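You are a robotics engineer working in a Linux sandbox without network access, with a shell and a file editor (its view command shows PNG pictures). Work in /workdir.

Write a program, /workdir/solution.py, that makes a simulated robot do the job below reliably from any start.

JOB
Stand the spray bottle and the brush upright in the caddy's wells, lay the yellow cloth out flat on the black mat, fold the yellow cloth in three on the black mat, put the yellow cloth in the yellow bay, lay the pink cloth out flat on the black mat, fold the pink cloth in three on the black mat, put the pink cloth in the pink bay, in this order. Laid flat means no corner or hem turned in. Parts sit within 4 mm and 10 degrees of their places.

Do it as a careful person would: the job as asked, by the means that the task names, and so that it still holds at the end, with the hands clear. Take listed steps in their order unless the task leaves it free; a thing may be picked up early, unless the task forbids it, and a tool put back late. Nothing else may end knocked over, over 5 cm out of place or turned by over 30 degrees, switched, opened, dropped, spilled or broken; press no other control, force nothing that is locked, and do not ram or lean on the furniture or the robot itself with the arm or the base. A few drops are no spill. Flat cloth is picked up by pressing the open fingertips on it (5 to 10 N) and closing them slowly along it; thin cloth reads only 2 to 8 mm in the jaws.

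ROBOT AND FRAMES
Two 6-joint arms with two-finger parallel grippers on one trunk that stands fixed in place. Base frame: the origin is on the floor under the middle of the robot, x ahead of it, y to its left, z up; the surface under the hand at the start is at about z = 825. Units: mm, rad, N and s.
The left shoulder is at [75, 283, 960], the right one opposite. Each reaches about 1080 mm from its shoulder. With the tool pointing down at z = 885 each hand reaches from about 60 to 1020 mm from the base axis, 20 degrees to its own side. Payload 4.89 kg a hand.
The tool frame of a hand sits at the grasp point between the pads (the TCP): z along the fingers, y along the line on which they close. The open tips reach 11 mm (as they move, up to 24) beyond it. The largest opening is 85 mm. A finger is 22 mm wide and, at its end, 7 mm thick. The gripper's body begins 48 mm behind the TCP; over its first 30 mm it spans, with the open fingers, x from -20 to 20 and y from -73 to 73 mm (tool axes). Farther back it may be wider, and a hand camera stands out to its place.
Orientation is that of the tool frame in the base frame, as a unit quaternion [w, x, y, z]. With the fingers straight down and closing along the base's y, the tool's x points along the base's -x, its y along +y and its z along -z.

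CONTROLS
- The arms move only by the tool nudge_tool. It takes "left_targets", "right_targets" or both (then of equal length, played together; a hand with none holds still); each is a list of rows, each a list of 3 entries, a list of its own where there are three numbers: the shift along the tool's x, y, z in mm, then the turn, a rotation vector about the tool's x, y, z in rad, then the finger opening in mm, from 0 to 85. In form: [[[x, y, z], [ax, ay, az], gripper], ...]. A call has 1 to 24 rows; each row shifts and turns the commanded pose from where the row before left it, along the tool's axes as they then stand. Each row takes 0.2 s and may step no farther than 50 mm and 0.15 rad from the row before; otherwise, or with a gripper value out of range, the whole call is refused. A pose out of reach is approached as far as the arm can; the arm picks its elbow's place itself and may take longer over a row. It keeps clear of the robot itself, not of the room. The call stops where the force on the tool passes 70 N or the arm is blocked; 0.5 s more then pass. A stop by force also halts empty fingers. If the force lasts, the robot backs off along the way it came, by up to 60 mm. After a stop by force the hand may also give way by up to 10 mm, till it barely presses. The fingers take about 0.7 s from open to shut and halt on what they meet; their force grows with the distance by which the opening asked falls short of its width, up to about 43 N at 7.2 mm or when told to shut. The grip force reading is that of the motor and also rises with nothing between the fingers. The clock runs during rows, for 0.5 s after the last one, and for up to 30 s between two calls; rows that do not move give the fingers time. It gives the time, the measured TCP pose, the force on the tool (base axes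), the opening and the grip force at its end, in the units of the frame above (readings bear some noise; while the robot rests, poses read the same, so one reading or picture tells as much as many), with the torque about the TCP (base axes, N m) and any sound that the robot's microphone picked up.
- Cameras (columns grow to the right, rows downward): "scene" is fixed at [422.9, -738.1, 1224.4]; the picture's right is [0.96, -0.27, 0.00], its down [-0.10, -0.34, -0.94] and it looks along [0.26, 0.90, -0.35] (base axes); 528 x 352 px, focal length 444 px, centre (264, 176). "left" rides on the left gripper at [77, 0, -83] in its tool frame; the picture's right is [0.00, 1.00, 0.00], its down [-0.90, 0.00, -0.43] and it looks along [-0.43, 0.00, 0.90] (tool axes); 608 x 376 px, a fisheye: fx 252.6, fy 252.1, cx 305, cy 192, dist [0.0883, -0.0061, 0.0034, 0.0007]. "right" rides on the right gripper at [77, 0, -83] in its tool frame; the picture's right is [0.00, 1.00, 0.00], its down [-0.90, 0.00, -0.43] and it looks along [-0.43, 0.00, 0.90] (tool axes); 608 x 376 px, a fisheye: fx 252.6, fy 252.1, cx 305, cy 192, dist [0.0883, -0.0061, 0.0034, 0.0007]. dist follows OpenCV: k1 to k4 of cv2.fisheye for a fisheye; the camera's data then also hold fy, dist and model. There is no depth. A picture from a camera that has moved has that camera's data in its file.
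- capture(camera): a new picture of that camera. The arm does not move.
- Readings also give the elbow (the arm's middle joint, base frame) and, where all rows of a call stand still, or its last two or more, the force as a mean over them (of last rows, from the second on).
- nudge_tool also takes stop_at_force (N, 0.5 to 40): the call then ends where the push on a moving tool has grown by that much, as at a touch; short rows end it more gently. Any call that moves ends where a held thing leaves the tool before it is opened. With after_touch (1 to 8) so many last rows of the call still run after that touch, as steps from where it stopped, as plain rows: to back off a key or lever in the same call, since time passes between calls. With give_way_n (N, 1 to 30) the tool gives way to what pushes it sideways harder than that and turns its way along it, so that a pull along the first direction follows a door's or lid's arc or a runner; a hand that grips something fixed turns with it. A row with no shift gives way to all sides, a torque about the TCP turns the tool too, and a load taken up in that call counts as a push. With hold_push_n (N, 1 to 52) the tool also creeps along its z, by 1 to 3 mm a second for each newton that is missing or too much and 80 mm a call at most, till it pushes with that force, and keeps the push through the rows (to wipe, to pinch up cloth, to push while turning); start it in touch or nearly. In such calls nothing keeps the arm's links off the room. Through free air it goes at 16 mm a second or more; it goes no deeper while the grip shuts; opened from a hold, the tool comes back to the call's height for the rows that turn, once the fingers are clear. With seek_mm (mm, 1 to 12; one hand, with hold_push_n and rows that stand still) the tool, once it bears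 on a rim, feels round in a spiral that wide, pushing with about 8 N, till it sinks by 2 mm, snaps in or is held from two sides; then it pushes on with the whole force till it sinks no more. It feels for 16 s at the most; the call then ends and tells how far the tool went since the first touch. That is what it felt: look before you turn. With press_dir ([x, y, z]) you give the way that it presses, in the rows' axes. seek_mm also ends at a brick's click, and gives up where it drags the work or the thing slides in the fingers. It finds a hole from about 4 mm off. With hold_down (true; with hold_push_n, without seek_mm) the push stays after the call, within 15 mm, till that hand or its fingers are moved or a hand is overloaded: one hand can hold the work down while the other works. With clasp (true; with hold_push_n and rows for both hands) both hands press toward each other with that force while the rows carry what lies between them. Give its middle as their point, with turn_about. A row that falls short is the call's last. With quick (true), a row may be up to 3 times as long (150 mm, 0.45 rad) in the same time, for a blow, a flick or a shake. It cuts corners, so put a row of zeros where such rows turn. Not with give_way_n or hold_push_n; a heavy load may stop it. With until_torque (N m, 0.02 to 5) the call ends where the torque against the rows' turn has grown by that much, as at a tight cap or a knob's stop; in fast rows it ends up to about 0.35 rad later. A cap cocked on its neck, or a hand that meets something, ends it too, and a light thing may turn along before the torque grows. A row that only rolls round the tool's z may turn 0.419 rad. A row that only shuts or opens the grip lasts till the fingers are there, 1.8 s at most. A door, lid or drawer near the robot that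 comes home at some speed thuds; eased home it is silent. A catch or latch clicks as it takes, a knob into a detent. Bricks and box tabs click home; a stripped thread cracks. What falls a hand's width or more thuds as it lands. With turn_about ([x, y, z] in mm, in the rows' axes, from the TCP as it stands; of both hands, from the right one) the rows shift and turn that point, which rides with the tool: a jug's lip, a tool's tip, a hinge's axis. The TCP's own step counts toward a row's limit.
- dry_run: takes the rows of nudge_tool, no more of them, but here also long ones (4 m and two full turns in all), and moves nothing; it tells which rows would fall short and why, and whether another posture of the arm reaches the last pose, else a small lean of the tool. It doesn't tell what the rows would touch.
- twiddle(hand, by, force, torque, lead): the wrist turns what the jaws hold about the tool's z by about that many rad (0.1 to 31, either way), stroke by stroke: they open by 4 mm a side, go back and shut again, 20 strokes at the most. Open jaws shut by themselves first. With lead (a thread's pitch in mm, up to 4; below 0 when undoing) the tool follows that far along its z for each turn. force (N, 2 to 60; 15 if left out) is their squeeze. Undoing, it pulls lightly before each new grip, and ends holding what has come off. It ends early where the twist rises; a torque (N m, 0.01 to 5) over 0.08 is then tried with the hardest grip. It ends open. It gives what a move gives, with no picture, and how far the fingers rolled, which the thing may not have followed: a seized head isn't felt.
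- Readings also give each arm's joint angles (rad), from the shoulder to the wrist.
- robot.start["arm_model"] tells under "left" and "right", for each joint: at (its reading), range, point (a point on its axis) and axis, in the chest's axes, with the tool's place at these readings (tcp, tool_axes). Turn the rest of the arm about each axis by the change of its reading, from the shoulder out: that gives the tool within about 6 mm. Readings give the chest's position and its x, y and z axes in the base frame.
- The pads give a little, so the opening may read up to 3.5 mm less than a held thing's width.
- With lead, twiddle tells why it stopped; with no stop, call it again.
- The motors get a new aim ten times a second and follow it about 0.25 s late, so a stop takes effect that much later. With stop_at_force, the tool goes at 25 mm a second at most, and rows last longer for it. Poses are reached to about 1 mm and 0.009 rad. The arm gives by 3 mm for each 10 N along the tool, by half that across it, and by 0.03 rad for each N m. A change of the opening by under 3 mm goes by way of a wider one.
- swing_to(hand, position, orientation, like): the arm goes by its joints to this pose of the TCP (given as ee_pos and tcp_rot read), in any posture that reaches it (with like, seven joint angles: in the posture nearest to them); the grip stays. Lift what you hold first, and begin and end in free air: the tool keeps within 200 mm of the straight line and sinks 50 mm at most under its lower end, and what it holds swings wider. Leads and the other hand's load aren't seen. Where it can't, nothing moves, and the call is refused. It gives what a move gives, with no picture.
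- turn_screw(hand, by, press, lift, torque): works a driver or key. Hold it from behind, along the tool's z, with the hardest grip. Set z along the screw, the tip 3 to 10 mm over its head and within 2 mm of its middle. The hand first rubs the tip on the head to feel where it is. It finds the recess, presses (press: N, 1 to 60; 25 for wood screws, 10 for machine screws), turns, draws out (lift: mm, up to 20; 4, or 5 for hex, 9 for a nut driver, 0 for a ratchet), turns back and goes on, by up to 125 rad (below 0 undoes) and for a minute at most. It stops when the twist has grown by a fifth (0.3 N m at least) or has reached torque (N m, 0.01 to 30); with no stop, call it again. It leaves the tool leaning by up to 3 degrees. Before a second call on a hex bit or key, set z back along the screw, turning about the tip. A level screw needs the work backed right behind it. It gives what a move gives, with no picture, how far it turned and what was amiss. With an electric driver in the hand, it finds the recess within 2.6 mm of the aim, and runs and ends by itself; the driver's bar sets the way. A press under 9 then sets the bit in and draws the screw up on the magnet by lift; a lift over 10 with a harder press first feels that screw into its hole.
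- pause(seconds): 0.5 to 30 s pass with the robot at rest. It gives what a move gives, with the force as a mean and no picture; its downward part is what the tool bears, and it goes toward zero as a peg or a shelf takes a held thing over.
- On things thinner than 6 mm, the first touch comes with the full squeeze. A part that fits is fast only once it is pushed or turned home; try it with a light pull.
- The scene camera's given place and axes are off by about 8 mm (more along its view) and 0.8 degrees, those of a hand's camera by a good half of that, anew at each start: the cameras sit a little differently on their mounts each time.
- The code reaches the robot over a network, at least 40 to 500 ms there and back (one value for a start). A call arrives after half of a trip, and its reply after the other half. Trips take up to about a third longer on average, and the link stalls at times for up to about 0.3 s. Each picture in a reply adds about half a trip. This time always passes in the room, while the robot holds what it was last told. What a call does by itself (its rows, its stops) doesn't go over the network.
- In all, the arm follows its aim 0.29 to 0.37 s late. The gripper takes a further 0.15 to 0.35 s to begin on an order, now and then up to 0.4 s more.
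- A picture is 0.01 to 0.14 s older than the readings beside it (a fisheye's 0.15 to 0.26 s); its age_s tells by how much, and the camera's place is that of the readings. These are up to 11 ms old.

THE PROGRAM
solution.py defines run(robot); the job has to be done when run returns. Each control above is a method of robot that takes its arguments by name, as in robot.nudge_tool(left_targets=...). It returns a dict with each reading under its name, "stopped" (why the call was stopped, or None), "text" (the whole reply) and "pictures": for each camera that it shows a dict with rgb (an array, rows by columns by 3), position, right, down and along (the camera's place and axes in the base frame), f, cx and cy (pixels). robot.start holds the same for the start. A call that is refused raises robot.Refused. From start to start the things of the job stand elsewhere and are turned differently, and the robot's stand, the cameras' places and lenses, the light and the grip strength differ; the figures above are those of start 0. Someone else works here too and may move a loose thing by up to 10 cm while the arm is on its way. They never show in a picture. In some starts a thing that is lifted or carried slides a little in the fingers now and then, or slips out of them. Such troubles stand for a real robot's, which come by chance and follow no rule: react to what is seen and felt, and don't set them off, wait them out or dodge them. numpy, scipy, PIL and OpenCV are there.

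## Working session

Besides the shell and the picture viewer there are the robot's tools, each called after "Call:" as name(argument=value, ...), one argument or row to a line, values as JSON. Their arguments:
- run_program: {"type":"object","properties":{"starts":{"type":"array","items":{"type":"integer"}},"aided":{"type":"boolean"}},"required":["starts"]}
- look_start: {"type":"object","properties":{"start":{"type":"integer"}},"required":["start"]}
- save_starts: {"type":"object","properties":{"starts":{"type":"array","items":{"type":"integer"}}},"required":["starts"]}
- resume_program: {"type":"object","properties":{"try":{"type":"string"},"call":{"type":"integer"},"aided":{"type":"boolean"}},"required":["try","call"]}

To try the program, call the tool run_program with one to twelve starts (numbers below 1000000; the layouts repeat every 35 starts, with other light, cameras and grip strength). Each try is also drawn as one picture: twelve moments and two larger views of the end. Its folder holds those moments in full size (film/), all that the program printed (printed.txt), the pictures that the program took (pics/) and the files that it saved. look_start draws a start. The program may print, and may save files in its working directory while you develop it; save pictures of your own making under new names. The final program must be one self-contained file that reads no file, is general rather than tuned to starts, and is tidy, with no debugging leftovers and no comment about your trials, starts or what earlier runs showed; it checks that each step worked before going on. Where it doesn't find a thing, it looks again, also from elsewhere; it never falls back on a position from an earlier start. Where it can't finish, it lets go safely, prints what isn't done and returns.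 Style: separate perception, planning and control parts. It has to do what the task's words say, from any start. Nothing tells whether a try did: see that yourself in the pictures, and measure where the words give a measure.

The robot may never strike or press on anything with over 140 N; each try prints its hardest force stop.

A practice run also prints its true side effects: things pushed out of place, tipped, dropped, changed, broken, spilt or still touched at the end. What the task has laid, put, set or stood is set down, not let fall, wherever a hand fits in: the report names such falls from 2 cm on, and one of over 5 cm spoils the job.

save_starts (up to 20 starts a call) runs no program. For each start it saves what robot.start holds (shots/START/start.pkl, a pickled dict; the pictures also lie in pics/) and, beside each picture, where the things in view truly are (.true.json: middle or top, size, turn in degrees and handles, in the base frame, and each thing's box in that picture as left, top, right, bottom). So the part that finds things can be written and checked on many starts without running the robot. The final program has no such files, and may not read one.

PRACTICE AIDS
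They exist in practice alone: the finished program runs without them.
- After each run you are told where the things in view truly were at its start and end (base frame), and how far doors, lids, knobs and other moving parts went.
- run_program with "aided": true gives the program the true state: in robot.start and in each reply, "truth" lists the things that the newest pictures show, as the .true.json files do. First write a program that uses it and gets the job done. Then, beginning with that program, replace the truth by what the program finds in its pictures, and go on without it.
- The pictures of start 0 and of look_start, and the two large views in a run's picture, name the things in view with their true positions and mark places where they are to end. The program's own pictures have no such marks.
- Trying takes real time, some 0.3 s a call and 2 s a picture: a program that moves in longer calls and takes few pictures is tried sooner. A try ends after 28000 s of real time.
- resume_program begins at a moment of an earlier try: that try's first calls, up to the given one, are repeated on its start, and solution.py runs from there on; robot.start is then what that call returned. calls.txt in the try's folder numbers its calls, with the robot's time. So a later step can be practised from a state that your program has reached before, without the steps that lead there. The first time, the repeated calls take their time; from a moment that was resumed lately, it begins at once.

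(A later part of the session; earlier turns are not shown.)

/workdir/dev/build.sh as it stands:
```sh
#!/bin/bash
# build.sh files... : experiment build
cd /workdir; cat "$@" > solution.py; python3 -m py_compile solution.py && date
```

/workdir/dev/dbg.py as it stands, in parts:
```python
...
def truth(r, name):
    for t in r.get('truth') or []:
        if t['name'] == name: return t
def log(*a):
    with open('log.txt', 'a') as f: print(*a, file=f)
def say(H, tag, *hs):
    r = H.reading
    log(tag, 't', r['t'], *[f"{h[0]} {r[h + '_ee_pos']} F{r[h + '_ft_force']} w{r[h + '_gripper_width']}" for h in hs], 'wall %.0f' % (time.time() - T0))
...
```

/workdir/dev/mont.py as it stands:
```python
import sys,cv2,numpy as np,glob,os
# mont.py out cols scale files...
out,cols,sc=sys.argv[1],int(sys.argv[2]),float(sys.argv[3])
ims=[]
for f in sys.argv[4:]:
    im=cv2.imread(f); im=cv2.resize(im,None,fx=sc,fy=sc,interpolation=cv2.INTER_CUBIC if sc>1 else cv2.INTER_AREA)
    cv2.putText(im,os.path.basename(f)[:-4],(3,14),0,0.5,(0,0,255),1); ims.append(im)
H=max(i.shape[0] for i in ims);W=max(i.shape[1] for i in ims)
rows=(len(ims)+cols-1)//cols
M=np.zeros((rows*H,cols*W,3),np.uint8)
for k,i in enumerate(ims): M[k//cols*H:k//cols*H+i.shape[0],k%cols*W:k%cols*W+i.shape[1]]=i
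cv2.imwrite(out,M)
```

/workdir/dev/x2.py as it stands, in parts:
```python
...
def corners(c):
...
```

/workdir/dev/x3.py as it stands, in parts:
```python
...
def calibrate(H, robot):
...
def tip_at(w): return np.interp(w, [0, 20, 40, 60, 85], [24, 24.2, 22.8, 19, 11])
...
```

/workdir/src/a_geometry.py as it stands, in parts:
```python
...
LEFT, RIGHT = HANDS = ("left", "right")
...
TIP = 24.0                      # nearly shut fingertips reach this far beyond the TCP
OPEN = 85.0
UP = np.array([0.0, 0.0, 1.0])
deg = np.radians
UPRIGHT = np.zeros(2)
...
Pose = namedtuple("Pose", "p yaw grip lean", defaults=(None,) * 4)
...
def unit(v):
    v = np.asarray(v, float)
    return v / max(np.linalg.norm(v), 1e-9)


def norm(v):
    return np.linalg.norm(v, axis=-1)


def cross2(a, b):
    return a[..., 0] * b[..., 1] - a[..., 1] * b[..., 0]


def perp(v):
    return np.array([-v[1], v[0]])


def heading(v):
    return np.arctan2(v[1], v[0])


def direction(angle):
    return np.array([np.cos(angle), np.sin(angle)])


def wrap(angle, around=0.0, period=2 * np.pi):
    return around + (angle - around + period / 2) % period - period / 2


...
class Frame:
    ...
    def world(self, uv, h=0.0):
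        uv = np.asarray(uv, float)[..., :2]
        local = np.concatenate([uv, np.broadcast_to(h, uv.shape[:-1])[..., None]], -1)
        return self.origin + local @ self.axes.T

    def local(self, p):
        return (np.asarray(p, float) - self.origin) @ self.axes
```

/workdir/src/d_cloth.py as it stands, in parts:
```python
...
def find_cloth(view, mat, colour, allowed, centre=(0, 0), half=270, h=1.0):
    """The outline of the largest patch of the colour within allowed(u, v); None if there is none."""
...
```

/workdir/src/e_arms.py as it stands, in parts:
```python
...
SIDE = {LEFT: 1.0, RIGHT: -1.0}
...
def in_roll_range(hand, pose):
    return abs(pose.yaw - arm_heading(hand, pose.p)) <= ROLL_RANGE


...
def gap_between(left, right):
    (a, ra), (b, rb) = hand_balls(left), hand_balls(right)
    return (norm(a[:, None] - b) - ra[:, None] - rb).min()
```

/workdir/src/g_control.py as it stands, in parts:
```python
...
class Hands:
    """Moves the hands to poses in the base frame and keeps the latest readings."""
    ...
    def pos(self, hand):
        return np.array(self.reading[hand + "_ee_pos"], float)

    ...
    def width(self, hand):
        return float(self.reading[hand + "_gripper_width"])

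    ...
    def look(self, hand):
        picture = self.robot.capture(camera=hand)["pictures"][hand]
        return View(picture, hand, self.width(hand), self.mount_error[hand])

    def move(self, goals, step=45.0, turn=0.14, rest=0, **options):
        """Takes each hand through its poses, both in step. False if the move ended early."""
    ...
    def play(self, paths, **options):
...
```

```bash
cd /workdir && cat > dev/x4.py <<'EOF'
HOME = {LEFT: ((-110, 330), 250), RIGHT: ((150, -330), 250)}
class Cloth:
    def __init__(self, H, M, colour, robot):
        self.H, self.M, self.colour, self.robot = H, M, colour, robot
        self.rng = np.random.default_rng(int(robot.start['pictures']['left']['rgb'].sum()))
        self.n = 0
        self.draw()
    def draw(self):
        self.inset, self.w = [(24, 50), (18, 40), (22, 36), (15, 30)][self.rng.integers(4)]
        self.pin = self.rng.integers(2); self.rel = self.rng.integers(3); self.n += 1
        log('TRY', self.n, 'inset', self.inset, 'w', self.w, 'pin', self.pin, 'rel', self.rel)
    def snap(self, hand, tag):
        cv2.imwrite('s%d_%s_%s.jpg' % (self.n, hand[0], tag), self.H.look(hand).rgb[60:330, 155:455, ::-1])
    def park(self, hand):
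        p, h = HOME[hand]
        return Pose(self.M.world(p, h), deg(-45) if hand == LEFT else deg(45), OPEN, UPRIGHT)
    def overview(self, centre=(0, 0)):
        H, W = self.H, self.M.world
        up = lambda h: Pose(W(self.M.local(H.aim[h].p), max(130, self.M.local(H.aim[h].p)[2])))
        c = np.array(centre, float)
        H.move({LEFT: [up(LEFT), self.park(LEFT)._replace(p=W((-150, 380), 250))], RIGHT: [up(RIGHT), Pose(W(c + [0, 10], 250), deg(45), OPEN)]}, turn=0.148)
        return find_cloth(H.look(RIGHT), self.M, self.colour, free, c)
    def yaws(self, c):
        return [self.M.yaw + heading(c.inward) + np.pi / 2 + k * np.pi for k in range(-3, 4)]
    def pinch(self, poses, inward):
        H = self.H; w = self.w
        H.move({h: [p._replace(p=p.p + 110 * UP, grip=w), p._replace(p=p.p + 40 * UP, grip=w), p._replace(p=p.p + (tip_at(w) + 2) * UP, grip=w)] for h, p in poses.items()}, turn=0.148)
        paths = {}
        for h in poses:
            a = H.aim[h]; d = self.M.axes @ np.r_[inward[h], 0] * self.pin
            paths[h] = [a] * 3 + [a._replace(grip=g, p=a.p + d * (w - g) / 2 + [0.03 * (k % 2), 0, 0]) for k, g in enumerate(np.r_[np.linspace(w, 0, 9)[1:], 0, 0, 0], 1)]
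        try:
            H.play(paths, hold_push_n=7)
        except self.robot.Refused as e:
            log('REFUSED', e)
            for h in poses: H.play({h: paths[h]}, hold_push_n=7)
        say(H, ' closed', *poses)
        H.move({h: Pose(H.aim[h].p + 40 * UP) for h in poses}, step=20); say(H, ' lifted', *poses)
        for h in poses: self.snap(h, 'a')
        return all(H.width(h) > 1.1 for h in poses)
    def let_go(self, *hands):
        H = self.H
        H.move({h: Pose(grip=45) for h in hands})
        H.move({h: Pose(H.aim[h].p + 60 * UP) for h in hands}, step=30)
    def set_down(self, back):
        """from h=50; back: per hand the inward direction (mat)"""
        H, M = self.H, self.M
        at = {h: M.local(H.aim[h].p)[:2] for h in back}
        b = np.array([0, -1.0])
        if self.rel == 0:
            H.move({h: Pose(M.world(at[h] - 12 * b, 44)) for h in back})
        elif self.rel == 1:
            H.move({h: [Pose(M.world(at[h] - 15 * b, 45)), Pose(M.world(at[h] - 5 * b, 27))] for h in back}, step=10)
            H.play({h: [H.aim[h]] * 2 + [H.aim[h]._replace(grip=g, p=H.aim[h].p + [0.03 * (k % 2), 0, 0]) for k, g in enumerate(np.linspace(0, self.w, 7)[1:], 1)] for h in back}, hold_push_n=4)
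        else:
            H.move({h: [Pose(M.world(at[h] - 15 * b, 45)), Pose(M.world(at[h] - 3 * b, 29))] for h in back}, step=10)
        if self.rel != 1: H.move({h: Pose(grip=50) for h in back})
        H.move({h: Pose(H.aim[h].p + 50 * UP) for h in back}, step=25)
        for h in back: self.snap(h, 'b')
    def one_hand(self, c):
        H, M, W = self.H, self.M, self.M.world
        p = W(c.at + self.inset * c.inward); end = W((0, 230), 28)
        turn = wrap(deg(-90) - heading(c.inward))
        opts = [(y, t) for y in self.yaws(c) for t in turn + np.pi * np.arange(-2, 3) if in_roll_range(LEFT, Pose(p, y)) and in_roll_range(LEFT, Pose(end, y + t)) and in_roll_range(LEFT, Pose(W((0, -130)), y + t))]
        y, t = min(opts, key=lambda o: abs(o[0] - H.aim[LEFT].yaw) + abs(o[1]))
        log('ONE', c.at, c.inward, round(c.sharpness, 2), np.degrees([y, t]), 'flip', round((t - turn) / np.pi) % 2)
        H.move({RIGHT: self.park(RIGHT)})
        if not self.pinch({LEFT: Pose(p, y, self.w, UPRIGHT)}, {LEFT: c.inward}):
            self.let_go(LEFT); return False
        q = M.local(H.pos(LEFT))
        H.move({LEFT: [Pose(W(q * 0.8, 220)), Pose(W((0, -60), 390), y + t), Pose(W((0, -135), 390))]})
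        H.move({LEFT: [Pose(W((0, -135), 355)), Pose(W((0, -20), 300)), Pose(W((0, 200), 70)), Pose(W((0, 230), 50))]}, step=35); say(H, 'laid', LEFT)
        self.set_down({LEFT: np.array([0, -1.0])})
        return True
    def plan_pair(self, o, a, b):
        M, W = self.M, self.M.world
        if W(a.at)[1] < W(b.at)[1]: a, b = b, a
        d = a.at - b.at
        if abs(wrap(M.yaw + heading(d) - np.pi / 2)) > deg(70): return None
        turn = wrap(np.pi - heading(d))
        starts = {}
        for h, c in ((LEFT, a), (RIGHT, b)):
            r0 = perp(c.inward) * np.sign(perp(c.inward) @ d) * -SIDE[h]
            t = turn + wrap(heading([SIDE[h], 1]) - heading(r0) - turn)
            p = W(c.at + self.inset * c.inward, TIP); e = W((-SIDE[h] * 100, 100), TIP); e2 = W((-SIDE[h] * 100, -160), TIP)
            starts[h] = [(Pose(p, y, self.w, UPRIGHT), Pose(e, y + t, self.w, UPRIGHT)) for y in self.yaws(c) if in_roll_range(h, Pose(p, y)) and in_roll_range(h, Pose(e, y + t)) and in_roll_range(h, Pose(e2, y + t))]
        def gap(l, r):
            mid = [Pose(e[1].p, e[1].yaw + k * wrap(e[0].yaw + turn - e[1].yaw), 0, UPRIGHT) for k in (0.5, 1) for e in (l, r)]
            return min(gap_between(l[0], r[0]), gap_between(l[1], r[1]), gap_between(*mid[:2]), gap_between(*mid[2:]), 60)
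        best = max(((gap(l, r) - 0.1 * abs(l[0].yaw + .5) - 0.1 * abs(r[0].yaw - .5), l, r) for l in starts[LEFT] for r in starts[RIGHT]), key=lambda x: x[0], default=None)
        if best is None or best[0] < 12: return None
        return {LEFT: best[1], RIGHT: best[2]}, {LEFT: a.inward, RIGHT: b.inward}, np.sign(cross2(d, o.centre - b.at))
    def best_pair(self, o):
        best = (0, None)
        for i, a in enumerate(o.corners):
            for b in o.corners[:i]:
                d = norm(a.at - b.at)
                if not 190 < d < 290: continue
                score = (0.15 + a.sharpness) * (0.15 + b.sharpness) * (1 if d < 270 else 0.5) * self.rng.uniform(0.9, 1.1)
                if score > best[0]:
                    plan = self.plan_pair(o, a, b)
                    if plan: best = (score, plan, a, b)
        return best
    def two_hands(self, plan, inward, same):
        H, M, W = self.H, self.M, self.M.world
        if not self.pinch({h: plan[h][0]._replace(p=plan[h][0].p - TIP * UP) for h in HANDS}, inward):
            self.let_go(*HANDS); return False
        pl, pr = M.local(H.pos(LEFT)), M.local(H.pos(RIGHT)); span = norm(pl - pr)
        path = {LEFT: [], RIGHT: []}; m0 = (pl + pr)[:2] / 2; a0 = heading(pr - pl)
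        v0 = -165
        for t in (0.25, 0.5, 0.75, 1):
            m = m0 * (1 - t * t) + np.array([0, v0]) * t * t; d = direction(a0 * (1 - t)) * span / 2
            for h in HANDS:
                path[h].append(Pose(W(m - SIDE[h] * d, 60 + 240 * min(1, 1.8 * t)), plan[h][0].yaw * (1 - t) + t * plan[h][1].yaw))
        H.move(path); say(H, 'up', LEFT, RIGHT)
        if H.move({h: Pose(W((-SIDE[h] * 150, v0), 300)) for h in HANDS}, step=3, stop_at_force=1.5):
            log('never taut')
        say(H, 'taut', LEFT, RIGHT)
        span = norm(H.pos(LEFT) - H.pos(RIGHT)) - 8; log('span', span)
        self.robot.capture(camera='scene')
        H.move({h: [Pose(W((-SIDE[h] * span / 2, v), z)) for v, z in ((v0, 270), (v0 + 70, 235), (75, 65), (100, 50))] for h in HANDS}, step=30)
        say(H, 'laid', LEFT, RIGHT)
        self.set_down({h: unit([SIDE[h], -1]) for h in HANDS})
        return True
EOF
cat > dev/e6.py <<'EOF'
def run(robot):
    H = Hands(robot)
    M = calibrate(H, robot); W = M.world
    C = Cloth(H, M, 'yellow', robot)
    H.move({LEFT: Pose(W((-20, 280), 160), deg(-45)), RIGHT: C.park(RIGHT)})
    o = find_cloth(H.look(LEFT), M, 'yellow', free, (0, 290), 150, 5)
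    c = min(o.corners, key=lambda c: c.at[0])
    C.one_hand(c); centre = (0, 80)
    for rep in range(4):
        o = C.overview(centre); C.draw()
        log('area', o.area, [(c.at.round(), round(float(c.sharpness), 2)) for c in o.corners if c.sharpness > 0.1])
        best = C.best_pair(o)
        if best[0] > 0.08:
            log('PAIR', round(best[0], 2), 'same', best[1][2], best[2].at, best[3].at)
            if C.two_hands(*best[1]): centre = (0, 0)
        else:
            if C.one_hand(max(o.corners, key=lambda c: c.sharpness + norm(c.at - o.centre) / 400)): centre = (0, 80)
    C.overview(centre)
    say(H, 'end'); log(truth(robot.capture(camera='scene'), 'yellow cloth'))
EOF
dev/build.sh src/{a_geometry,b_camera,d_cloth,e_arms,g_control}.py dev/{dbg,x3,x4,e6}.py
cat > dev/short.sh <<'EOF'
#!/bin/bash
# short.sh pattern dirs...
p=$1; shift
for d in "$@"; do echo "== $d"; grep -h "$p" $d/log.txt | sed 's/\[[-0-9., ]*\] F\[[^]]*\]//g; s/wall [0-9]*//; s/ t [0-9.]*//; s/  */ /g' | cut -c1-100 | tr '\n' ';' | sed 's/;TRY/\nTRY/g'; echo; done
EOF
chmod +x dev/short.sh
```

```text
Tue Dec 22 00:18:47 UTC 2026
```

Call:
run_program(
  starts=[7,42,77,112,147,182],
  aided=true,
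)

```text
start 7: the program ran to its end; ended at 163 s after 71 calls; force stops 0; side effects: none; picture: runs/010_start7/film.png
truly, at the start (base frame, mm): screen spray bottle middle [775.0, 413.0, 882.0], turned -171.0 degrees; dusting brush middle [800.0, 310.0, 867.0], turned -35.0 degrees; yellow cloth middle [748.0, 250.0, 841.0]; black mat top [541.0, 42.0, 827.0], turned -135.0 degrees; yellow bay top [749.0, -93.0, 829.0], turned -45.0 degrees; pink cloth middle [907.0, 97.0, 846.0]; pink bay top [834.0, -177.0, 829.0], turned -45.0 degrees; cleaning caddy middle [774.0, -152.0, 841.0], turned -45.0 degrees; folded blue t-shirt middle [572.0, 528.0, 771.0], turned -44.0 degrees; folded blue t-shirt middle [567.0, 528.0, 750.0], turned -46.0 degrees
truly, at the end (base frame, mm): screen spray bottle middle [775.0, 413.0, 882.0], turned -171.0 degrees; dusting brush middle [800.0, 310.0, 867.0], turned -35.0 degrees; yellow cloth middle [641.0, 115.0, 834.0]; black mat top [541.0, 42.0, 827.0], turned -135.0 degrees; yellow bay top [749.0, -93.0, 829.0], turned -45.0 degrees; pink cloth middle [907.0, 97.0, 846.0]; pink bay top [834.0, -177.0, 829.0], turned -45.0 degrees; folded blue t-shirt middle [572.0, 528.0, 771.0], turned -44.0 degrees; folded blue t-shirt middle [567.0, 528.0, 750.0], turned -46.0 degrees; cleaning caddy middle [774.0, -152.0, 841.0], turned -45.0 degrees

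start 42: the program ran to its end; ended at 173 s after 81 calls; force stops 0; side effects: none; picture: runs/010_start42/film.png
truly, at the start (base frame, mm): screen spray bottle middle [775.0, 413.0, 882.0], turned -171.0 degrees; dusting brush middle [800.0, 310.0, 867.0], turned -35.0 degrees; yellow cloth middle [748.0, 250.0, 841.0]; black mat top [541.0, 42.0, 827.0], turned -135.0 degrees; yellow bay top [749.0, -92.0, 829.0], turned -45.0 degrees; pink cloth middle [907.0, 97.0, 846.0]; pink bay top [834.0, -177.0, 829.0], turned -45.0 degrees; cleaning caddy middle [774.0, -152.0, 841.0], turned -45.0 degrees; folded blue t-shirt middle [572.0, 528.0, 771.0], turned -44.0 degrees
truly, at the end (base frame, mm): screen spray bottle middle [775.0, 413.0, 882.0], turned -171.0 degrees; dusting brush middle [800.0, 310.0, 867.0], turned -35.0 degrees; yellow cloth middle [541.0, 72.0, 831.0]; black mat top [541.0, 42.0, 827.0], turned -135.0 degrees; yellow bay top [749.0, -92.0, 829.0], turned -45.0 degrees; pink cloth middle [907.0, 97.0, 846.0]; pink bay top [834.0, -177.0, 829.0], turned -45.0 degrees; folded blue t-shirt middle [572.0, 528.0, 771.0], turned -44.0 degrees; folded blue t-shirt middle [567.0, 528.0, 750.0], turned -46.0 degrees; cleaning caddy middle [774.0, -152.0, 841.0], turned -45.0 degrees

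start 77: the program ran to its end; ended at 140 s after 68 calls; force stops 0; side effects: none; picture: runs/010_start77/film.png
truly, at the start (base frame, mm): screen spray bottle middle [775.0, 413.0, 882.0], turned -171.0 degrees; dusting brush middle [800.0, 310.0, 867.0], turned -35.0 degrees; yellow cloth middle [748.0, 250.0, 841.0]; black mat top [541.0, 42.0, 827.0], turned -135.0 degrees; yellow bay top [749.0, -92.0, 829.0], turned -45.0 degrees; pink cloth middle [907.0, 97.0, 846.0]; pink bay top [834.0, -177.0, 829.0], turned -45.0 degrees; cleaning caddy middle [774.0, -152.0, 841.0], turned -45.0 degrees
truly, at the end (base frame, mm): screen spray bottle middle [775.0, 413.0, 882.0], turned -171.0 degrees; dusting brush middle [800.0, 310.0, 867.0], turned -35.0 degrees; yellow cloth middle [616.0, 163.0, 834.0]; black mat top [541.0, 42.0, 827.0], turned -135.0 degrees; yellow bay top [749.0, -92.0, 829.0], turned -45.0 degrees; pink cloth middle [907.0, 97.0, 846.0]; pink bay top [834.0, -177.0, 829.0], turned -45.0 degrees; folded blue t-shirt middle [572.0, 528.0, 771.0], turned -44.0 degrees; folded blue t-shirt middle [567.0, 528.0, 750.0], turned -46.0 degrees; cleaning caddy middle [774.0, -152.0, 841.0], turned -45.0 degrees

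start 112: the program ran to its end; ended at 191 s after 85 calls; force stops 0; side effects: none; picture: runs/010_start112/film.png
truly, at the start (base frame, mm): screen spray bottle middle [775.0, 413.0, 882.0], turned -171.0 degrees; dusting brush middle [800.0, 310.0, 867.0], turned -35.0 degrees; yellow cloth middle [748.0, 250.0, 841.0]; black mat top [541.0, 42.0, 827.0], turned -135.0 degrees; yellow bay top [749.0, -92.0, 829.0], turned -45.0 degrees; pink cloth middle [907.0, 97.0, 846.0]; pink bay top [834.0, -177.0, 829.0], turned -45.0 degrees; cleaning caddy middle [774.0, -152.0, 841.0], turned -45.0 degrees; folded blue t-shirt middle [572.0, 528.0, 771.0], turned -44.0 degrees; folded blue t-shirt middle [567.0, 528.0, 750.0], turned -46.0 degrees; orange t-shirt middle [342.0, 894.0, 742.0]
truly, at the end (base frame, mm): screen spray bottle middle [775.0, 413.0, 882.0], turned -171.0 degrees; dusting brush middle [800.0, 310.0, 867.0], turned -35.0 degrees; yellow cloth middle [573.0, 39.0, 830.0]; black mat top [541.0, 42.0, 827.0], turned -135.0 degrees; yellow bay top [749.0, -92.0, 829.0], turned -45.0 degrees; pink cloth middle [907.0, 97.0, 846.0]; pink bay top [834.0, -177.0, 829.0], turned -45.0 degrees; folded blue t-shirt middle [572.0, 528.0, 771.0], turned -44.0 degrees; folded blue t-shirt middle [567.0, 528.0, 750.0], turned -46.0 degrees; cleaning caddy middle [774.0, -152.0, 841.0], turned -45.0 degrees

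start 147: the program ran to its end; ended at 191 s after 85 calls; force stops 0; side effects: none; picture: runs/010_start147/film.png
truly, at the start (base frame, mm): screen spray bottle middle [775.0, 413.0, 882.0], turned -171.0 degrees; dusting brush middle [800.0, 310.0, 867.0], turned -35.0 degrees; yellow cloth middle [748.0, 250.0, 841.0]; black mat top [541.0, 42.0, 827.0], turned -135.0 degrees; yellow bay top [749.0, -92.0, 829.0], turned -45.0 degrees; pink cloth middle [907.0, 97.0, 846.0]; pink bay top [834.0, -177.0, 829.0], turned -45.0 degrees; folded blue t-shirt middle [572.0, 528.0, 771.0], turned -44.0 degrees; folded blue t-shirt middle [567.0, 528.0, 750.0], turned -46.0 degrees; cleaning caddy middle [774.0, -152.0, 841.0], turned -45.0 degrees
truly, at the end (base frame, mm): screen spray bottle middle [775.0, 413.0, 882.0], turned -171.0 degrees; dusting brush middle [800.0, 310.0, 867.0], turned -35.0 degrees; yellow cloth middle [599.0, 112.0, 835.0]; black mat top [541.0, 42.0, 827.0], turned -135.0 degrees; yellow bay top [749.0, -92.0, 829.0], turned -45.0 degrees; pink cloth middle [907.0, 97.0, 846.0]; pink bay top [834.0, -177.0, 829.0], turned -45.0 degrees; folded blue t-shirt middle [572.0, 528.0, 771.0], turned -44.0 degrees; folded blue t-shirt middle [567.0, 528.0, 750.0], turned -46.0 degrees; cleaning caddy middle [774.0, -152.0, 841.0], turned -45.0 degrees

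start 182: the program ran to its end; ended at 177 s after 81 calls; force stops 0; side effects: none; picture: runs/010_start182/film.png
truly, at the start (base frame, mm): screen spray bottle middle [775.0, 413.0, 882.0], turned -171.0 degrees; dusting brush middle [800.0, 310.0, 867.0], turned -35.0 degrees; yellow cloth middle [748.0, 250.0, 841.0]; black mat top [541.0, 42.0, 827.0], turned -135.0 degrees; yellow bay top [749.0, -93.0, 829.0], turned -45.0 degrees; pink cloth middle [907.0, 97.0, 846.0]; pink bay top [834.0, -177.0, 829.0], turned -45.0 degrees; folded blue t-shirt middle [572.0, 528.0, 771.0], turned -44.0 degrees; folded blue t-shirt middle [567.0, 528.0, 750.0], turned -46.0 degrees; cleaning caddy middle [774.0, -152.0, 841.0], turned -45.0 degrees
truly, at the end (base frame, mm): screen spray bottle middle [775.0, 413.0, 882.0], turned -171.0 degrees; dusting brush middle [800.0, 310.0, 867.0], turned -35.0 degrees; yellow cloth middle [566.0, 72.0, 831.0]; black mat top [541.0, 42.0, 827.0], turned -135.0 degrees; yellow bay top [749.0, -93.0, 829.0], turned -45.0 degrees; pink cloth middle [907.0, 97.0, 846.0]; pink bay top [834.0, -177.0, 829.0], turned -45.0 degrees; folded blue t-shirt middle [572.0, 528.0, 771.0], turned -44.0 degrees; folded blue t-shirt middle [567.0, 528.0, 750.0], turned -46.0 degrees; cleaning caddy middle [774.0, -152.0, 841.0], turned -45.0 degrees
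```

```bash
cd /workdir; python3 dev/mont.py /tmp/m.jpg 10 0.185 runs/010_start{7,42,77,112,147,182}/top_0[2-6].jpg; dev/short.sh "TRY\|ONE\|PAIR\|span\|lifted\|SHORT\|REFUSED" runs/010_start{7,42,77,112,147,182} | sed 's/\[[^]]*\]//g'
```

```text
== runs/010_start7
TRY 1 inset 24 w 50 pin 1 rel 0;ONE   0.76  flip 1; lifted l w2.3 
TRY 2 inset 18 w 40 pin 1 rel 0;PAIR 0.12 same 1.0  ; lifted l w2.5 r w3.2 ;span 228.7536694541396
TRY 3 inset 24 w 50 pin 1 rel 1;ONE   0.3  flip 1; lifted l w2.5 
TRY 4 inset 15 w 30 pin 1 rel 2;PAIR 0.22 same 1.0  ; lifted l w2.2 r w0.1 
TRY 5 inset 15 w 30 pin 1 rel 1;PAIR 0.1 same 1.0  ; !! SHORT stopped in row 2 (right hand): the held thing left the tool; the commanded pose is now the; lifted l w1.9 r w0.1 ;
== runs/010_start42
TRY 1 inset 24 w 50 pin 1 rel 1;ONE   0.79  flip 1; lifted l w2.4 
TRY 2 inset 22 w 36 pin 1 rel 0;PAIR 0.12 same 1.0  ; lifted l w2.4 r w4.0 ;span 206.53787544394112
TRY 3 inset 24 w 50 pin 1 rel 0;PAIR 0.09 same -1.0  ; lifted l w3.7 r w3.2 ;span 139.36383545497176
TRY 4 inset 18 w 40 pin 0 rel 0;PAIR 0.13 same -1.0  ; lifted l w3.3 r w2.5 ;span 178.4825192880019
TRY 5 inset 22 w 36 pin 1 rel 0;PAIR 0.22 same -1.0  ; lifted l w0.1 r w2.8 ;
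== runs/010_start77
TRY 1 inset 22 w 36 pin 1 rel 1;ONE   0.77  flip 1; lifted l w3.1 
TRY 2 inset 24 w 50 pin 1 rel 2;ONE   0.11  flip 1; lifted l w3.0 
TRY 3 inset 15 w 30 pin 0 rel 1;PAIR 0.19 same 1.0  ; lifted l w1.9 r w0.0 
TRY 4 inset 15 w 30 pin 1 rel 2;PAIR 0.17 same 1.0  ; lifted l w0.0 r w0.3 
TRY 5 inset 15 w 30 pin 0 rel 0;ONE   0.19  flip 1; lifted l w2.2 ;
== runs/010_start112
TRY 1 inset 18 w 40 pin 1 rel 1;ONE   0.75  flip 1; lifted l w2.6 
TRY 2 inset 24 w 50 pin 0 rel 0;PAIR 0.2 same 1.0  ; lifted l w3.8 r w2.8 ;span 192.32947860961454
TRY 3 inset 18 w 40 pin 0 rel 2;ONE   0.08  flip 1; lifted l w3.0 
TRY 4 inset 24 w 50 pin 1 rel 1;PAIR 0.7 same 1.0  ; lifted l w2.3 r w2.8 ;span 187.37630357850463
TRY 5 inset 24 w 50 pin 1 rel 2;PAIR 0.28 same -1.0  ; lifted l w8.2 r w1.9 ;span 210.14419543045375;
== runs/010_start147
TRY 1 inset 24 w 50 pin 0 rel 1;ONE   0.74  flip 1; lifted l w2.5 
TRY 2 inset 15 w 30 pin 1 rel 2;PAIR 0.09 same 1.0  ; lifted l w2.6 r w1.8 ;span 197.27430428575323
TRY 3 inset 24 w 50 pin 1 rel 2;ONE   0.36  flip 1; lifted l w2.3 
TRY 4 inset 24 w 50 pin 0 rel 1;PAIR 0.45 same 1.0  ; lifted l w1.7 r w5.4 ;span 175.21577443004193
TRY 5 inset 24 w 50 pin 1 rel 1;PAIR 0.15 same 1.0  ; lifted l w3.7 r w3.7 ;span 164.74634583689465;
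== runs/010_start182
TRY 1 inset 15 w 30 pin 0 rel 2;ONE   0.75  flip 1; lifted l w3.1 
TRY 2 inset 24 w 50 pin 0 rel 2;PAIR 0.19 same -1.0  ; lifted l w3.3 r w5.4 ;span 199.39705880267445
TRY 3 inset 15 w 30 pin 0 rel 0;ONE   0.4  flip 1; lifted l w0.0 
TRY 4 inset 24 w 50 pin 1 rel 1;PAIR 0.08 same -1.0  ; lifted l w2.9 r w2.9 ;span 158.0412298195843
TRY 5 inset 15 w 30 pin 1 rel 0;PAIR 0.13 same 1.0  ; lifted l w2.4 r w4.1 ;span 195.65318558765537;
```

View /tmp/m.jpg

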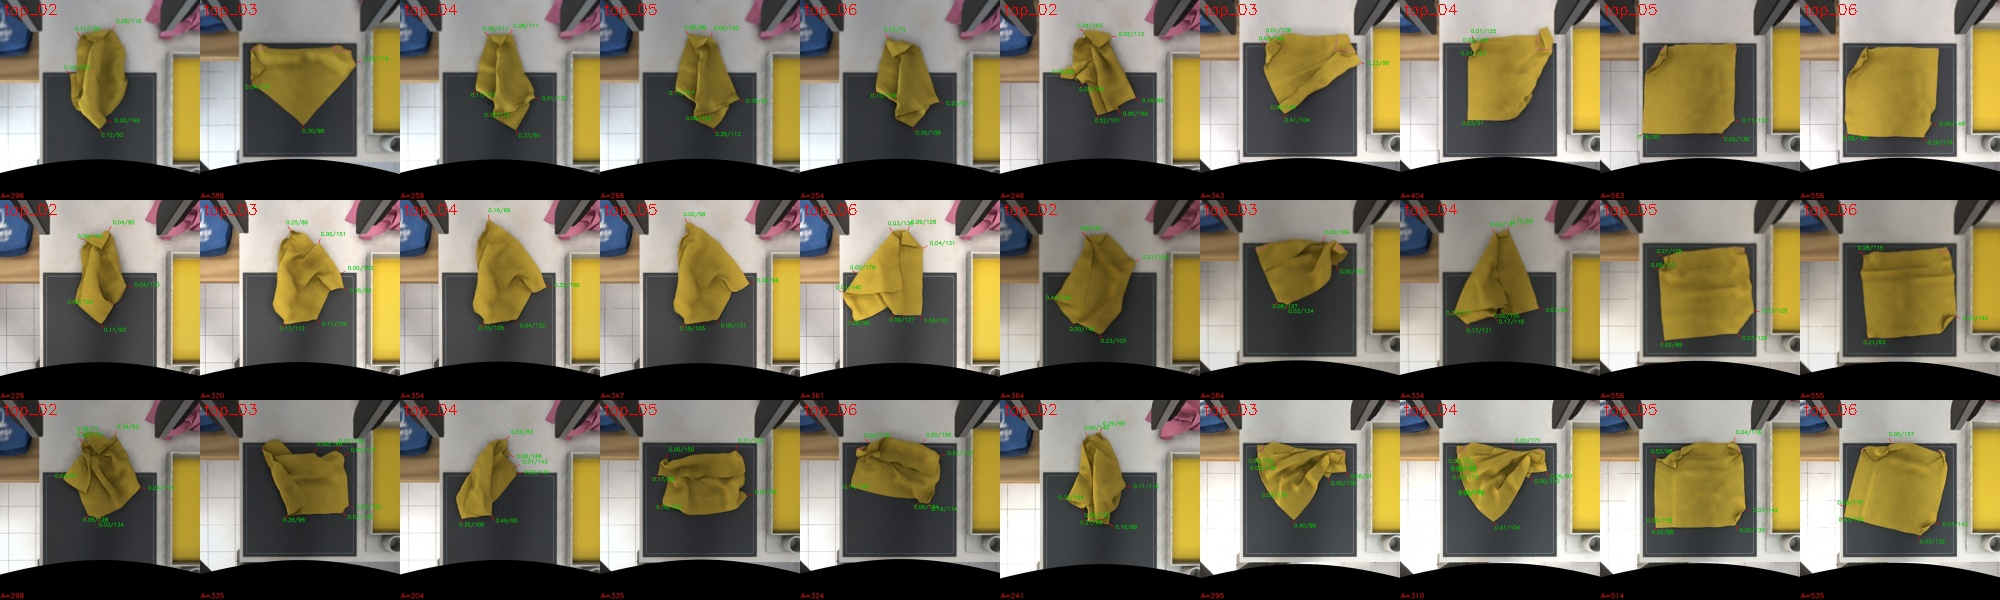

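```bash
cd /workdir && python3 - <<'EOF'
import cv2,numpy as np
ims=[]
for s,ks in ((42,(4,5,6)),(112,(4,5,6))):
    ims.append(np.hstack([cv2.resize(cv2.imread(f'runs/010_start{s}/top_0{k}.jpg')[130:930,150:950],(600,600),interpolation=cv2.INTER_AREA) for k in ks]))
cv2.imwrite('/tmp/m.jpg',np.vstack(ims))
EOF
python3 dev/mont.py /tmp/m2.jpg 8 0.8 runs/010_start{42,112}/s[1-4]_*.jpg; ls runs/010_start{42,112}/s[1-4]_*.jpg | wc -l
```

```text
26
```

View /tmp/m.jpg

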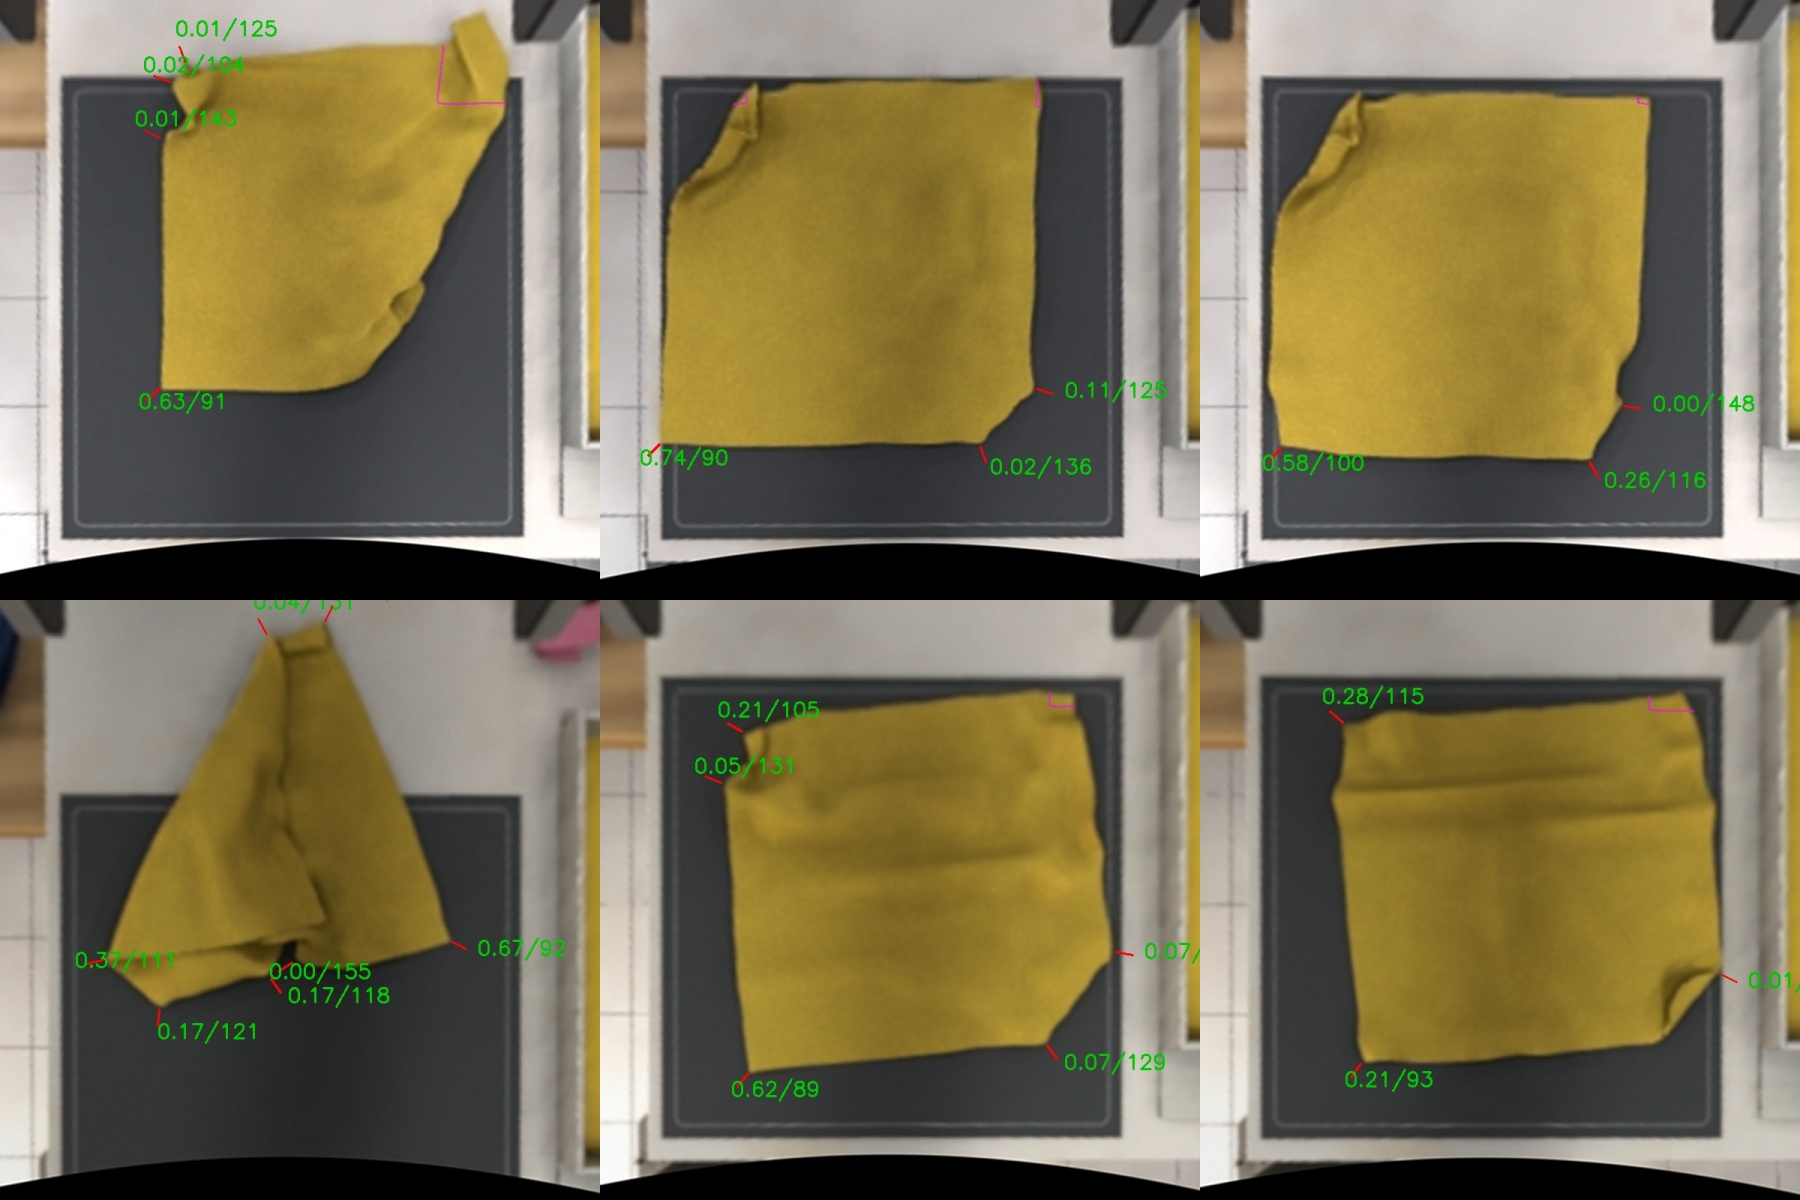

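View /tmp/m2.jpg

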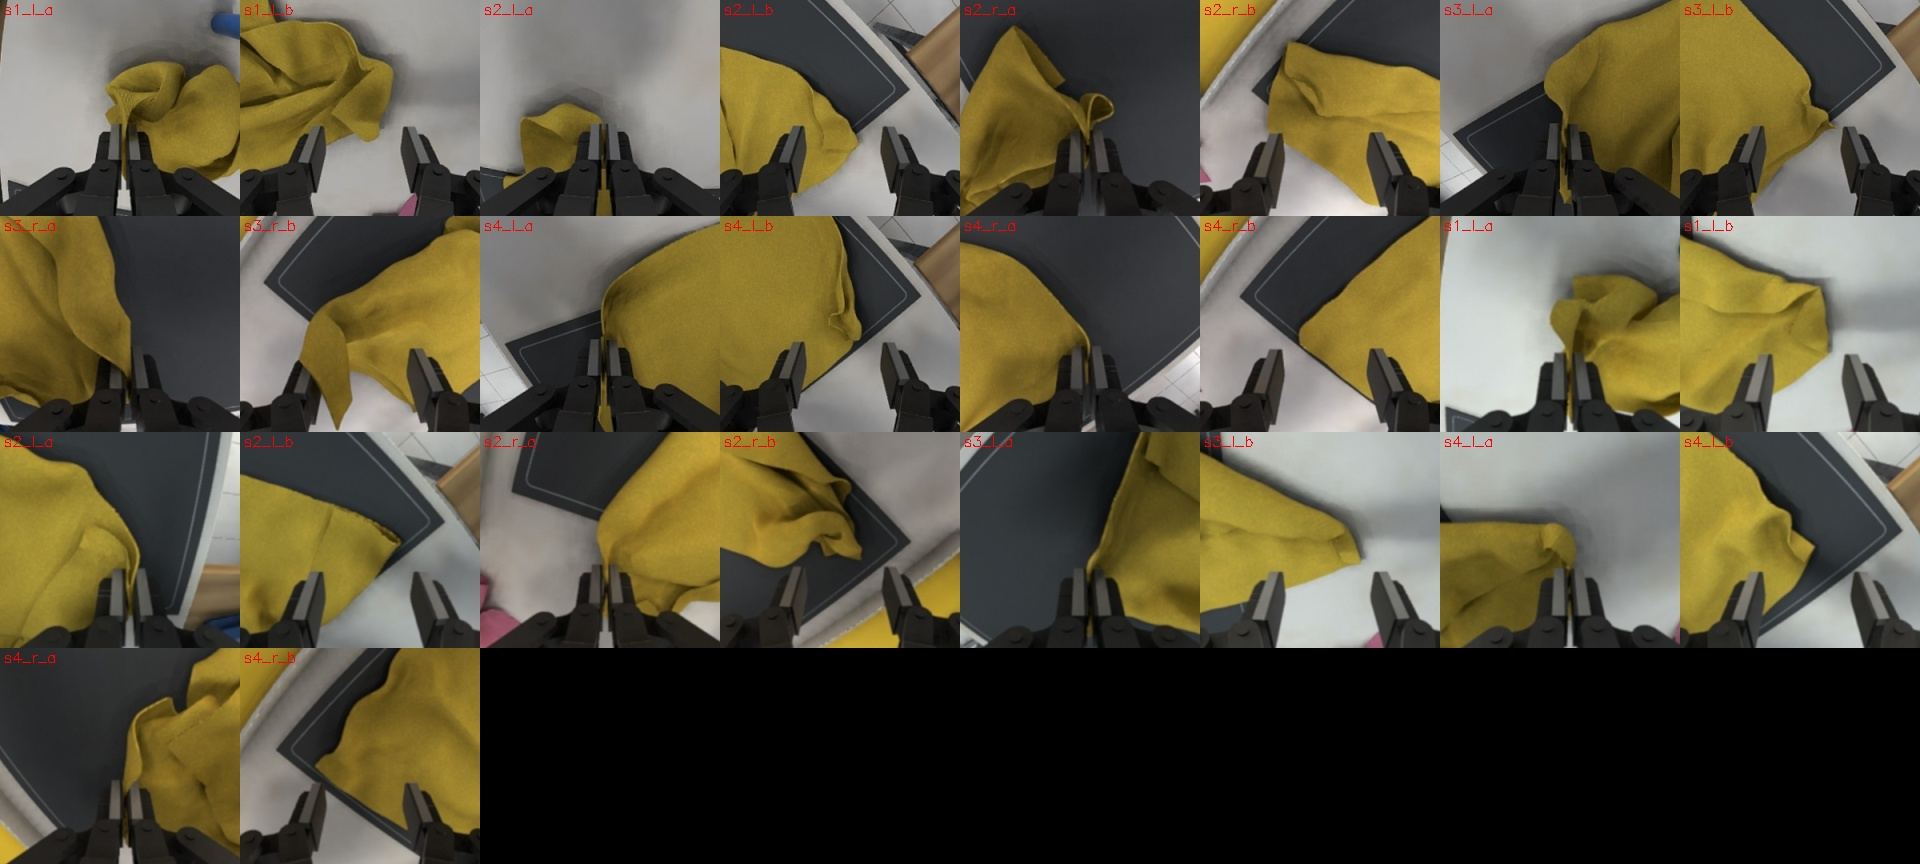

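```bash
cd /workdir && python3 - <<'EOF'
import cv2,numpy as np,glob
ims=[]
for s in (42,112,182,147):
    for f in sorted(glob.glob(f'runs/010_start{s}/pics/*scene.png'))[1:-1]:
        im=cv2.imread(f)[0:352,0:330]
        im=cv2.resize(im,None,fx=1.4,fy=1.4,interpolation=cv2.INTER_CUBIC); cv2.putText(im,f'{s} {f[-13:-10]}',(5,20),0,0.7,(0,0,255),2); ims.append(im)
print(len(ims))
while len(ims)%4: ims.append(ims[0]*0)
cv2.imwrite('/tmp/m.jpg',np.vstack([np.hstack(ims[i:i+4]) for i in range(0,len(ims),4)]))
EOF
grep -h "PAIR\|ONE" runs/010_start{42,112}/log.txt
```

```text
12
ONE [-101.63  268.5 ] [0.96 0.29] 0.79 [-118.09   72.99] flip 1
PAIR 0.12 same 1.0 [ 28.97 250.1 ] [-5.39 39.74]
PAIR 0.09 same -1.0 [-39.31 -37.16] [-91.57 150.77]
PAIR 0.13 same -1.0 [-86.02 -52.75] [-78.73 149.  ]
PAIR 0.22 same -1.0 [ 93.82 -53.82] [-152.84  -89.13]
ONE [-101.17  268.5 ] [0.94 0.33] 0.75 [-115.65   70.7 ] flip 1
PAIR 0.2 same 1.0 [ 94.37 182.85] [-124.62   82.87]
ONE [-60.27  -5.13] [0.63 0.78] 0.08 [-83.86  38.91] flip 1
PAIR 0.7 same 1.0 [ 20.78 267.94] [103.69  58.13]
PAIR 0.28 same -1.0 [ -94.43 -108.41] [-97.65 115.37]
```

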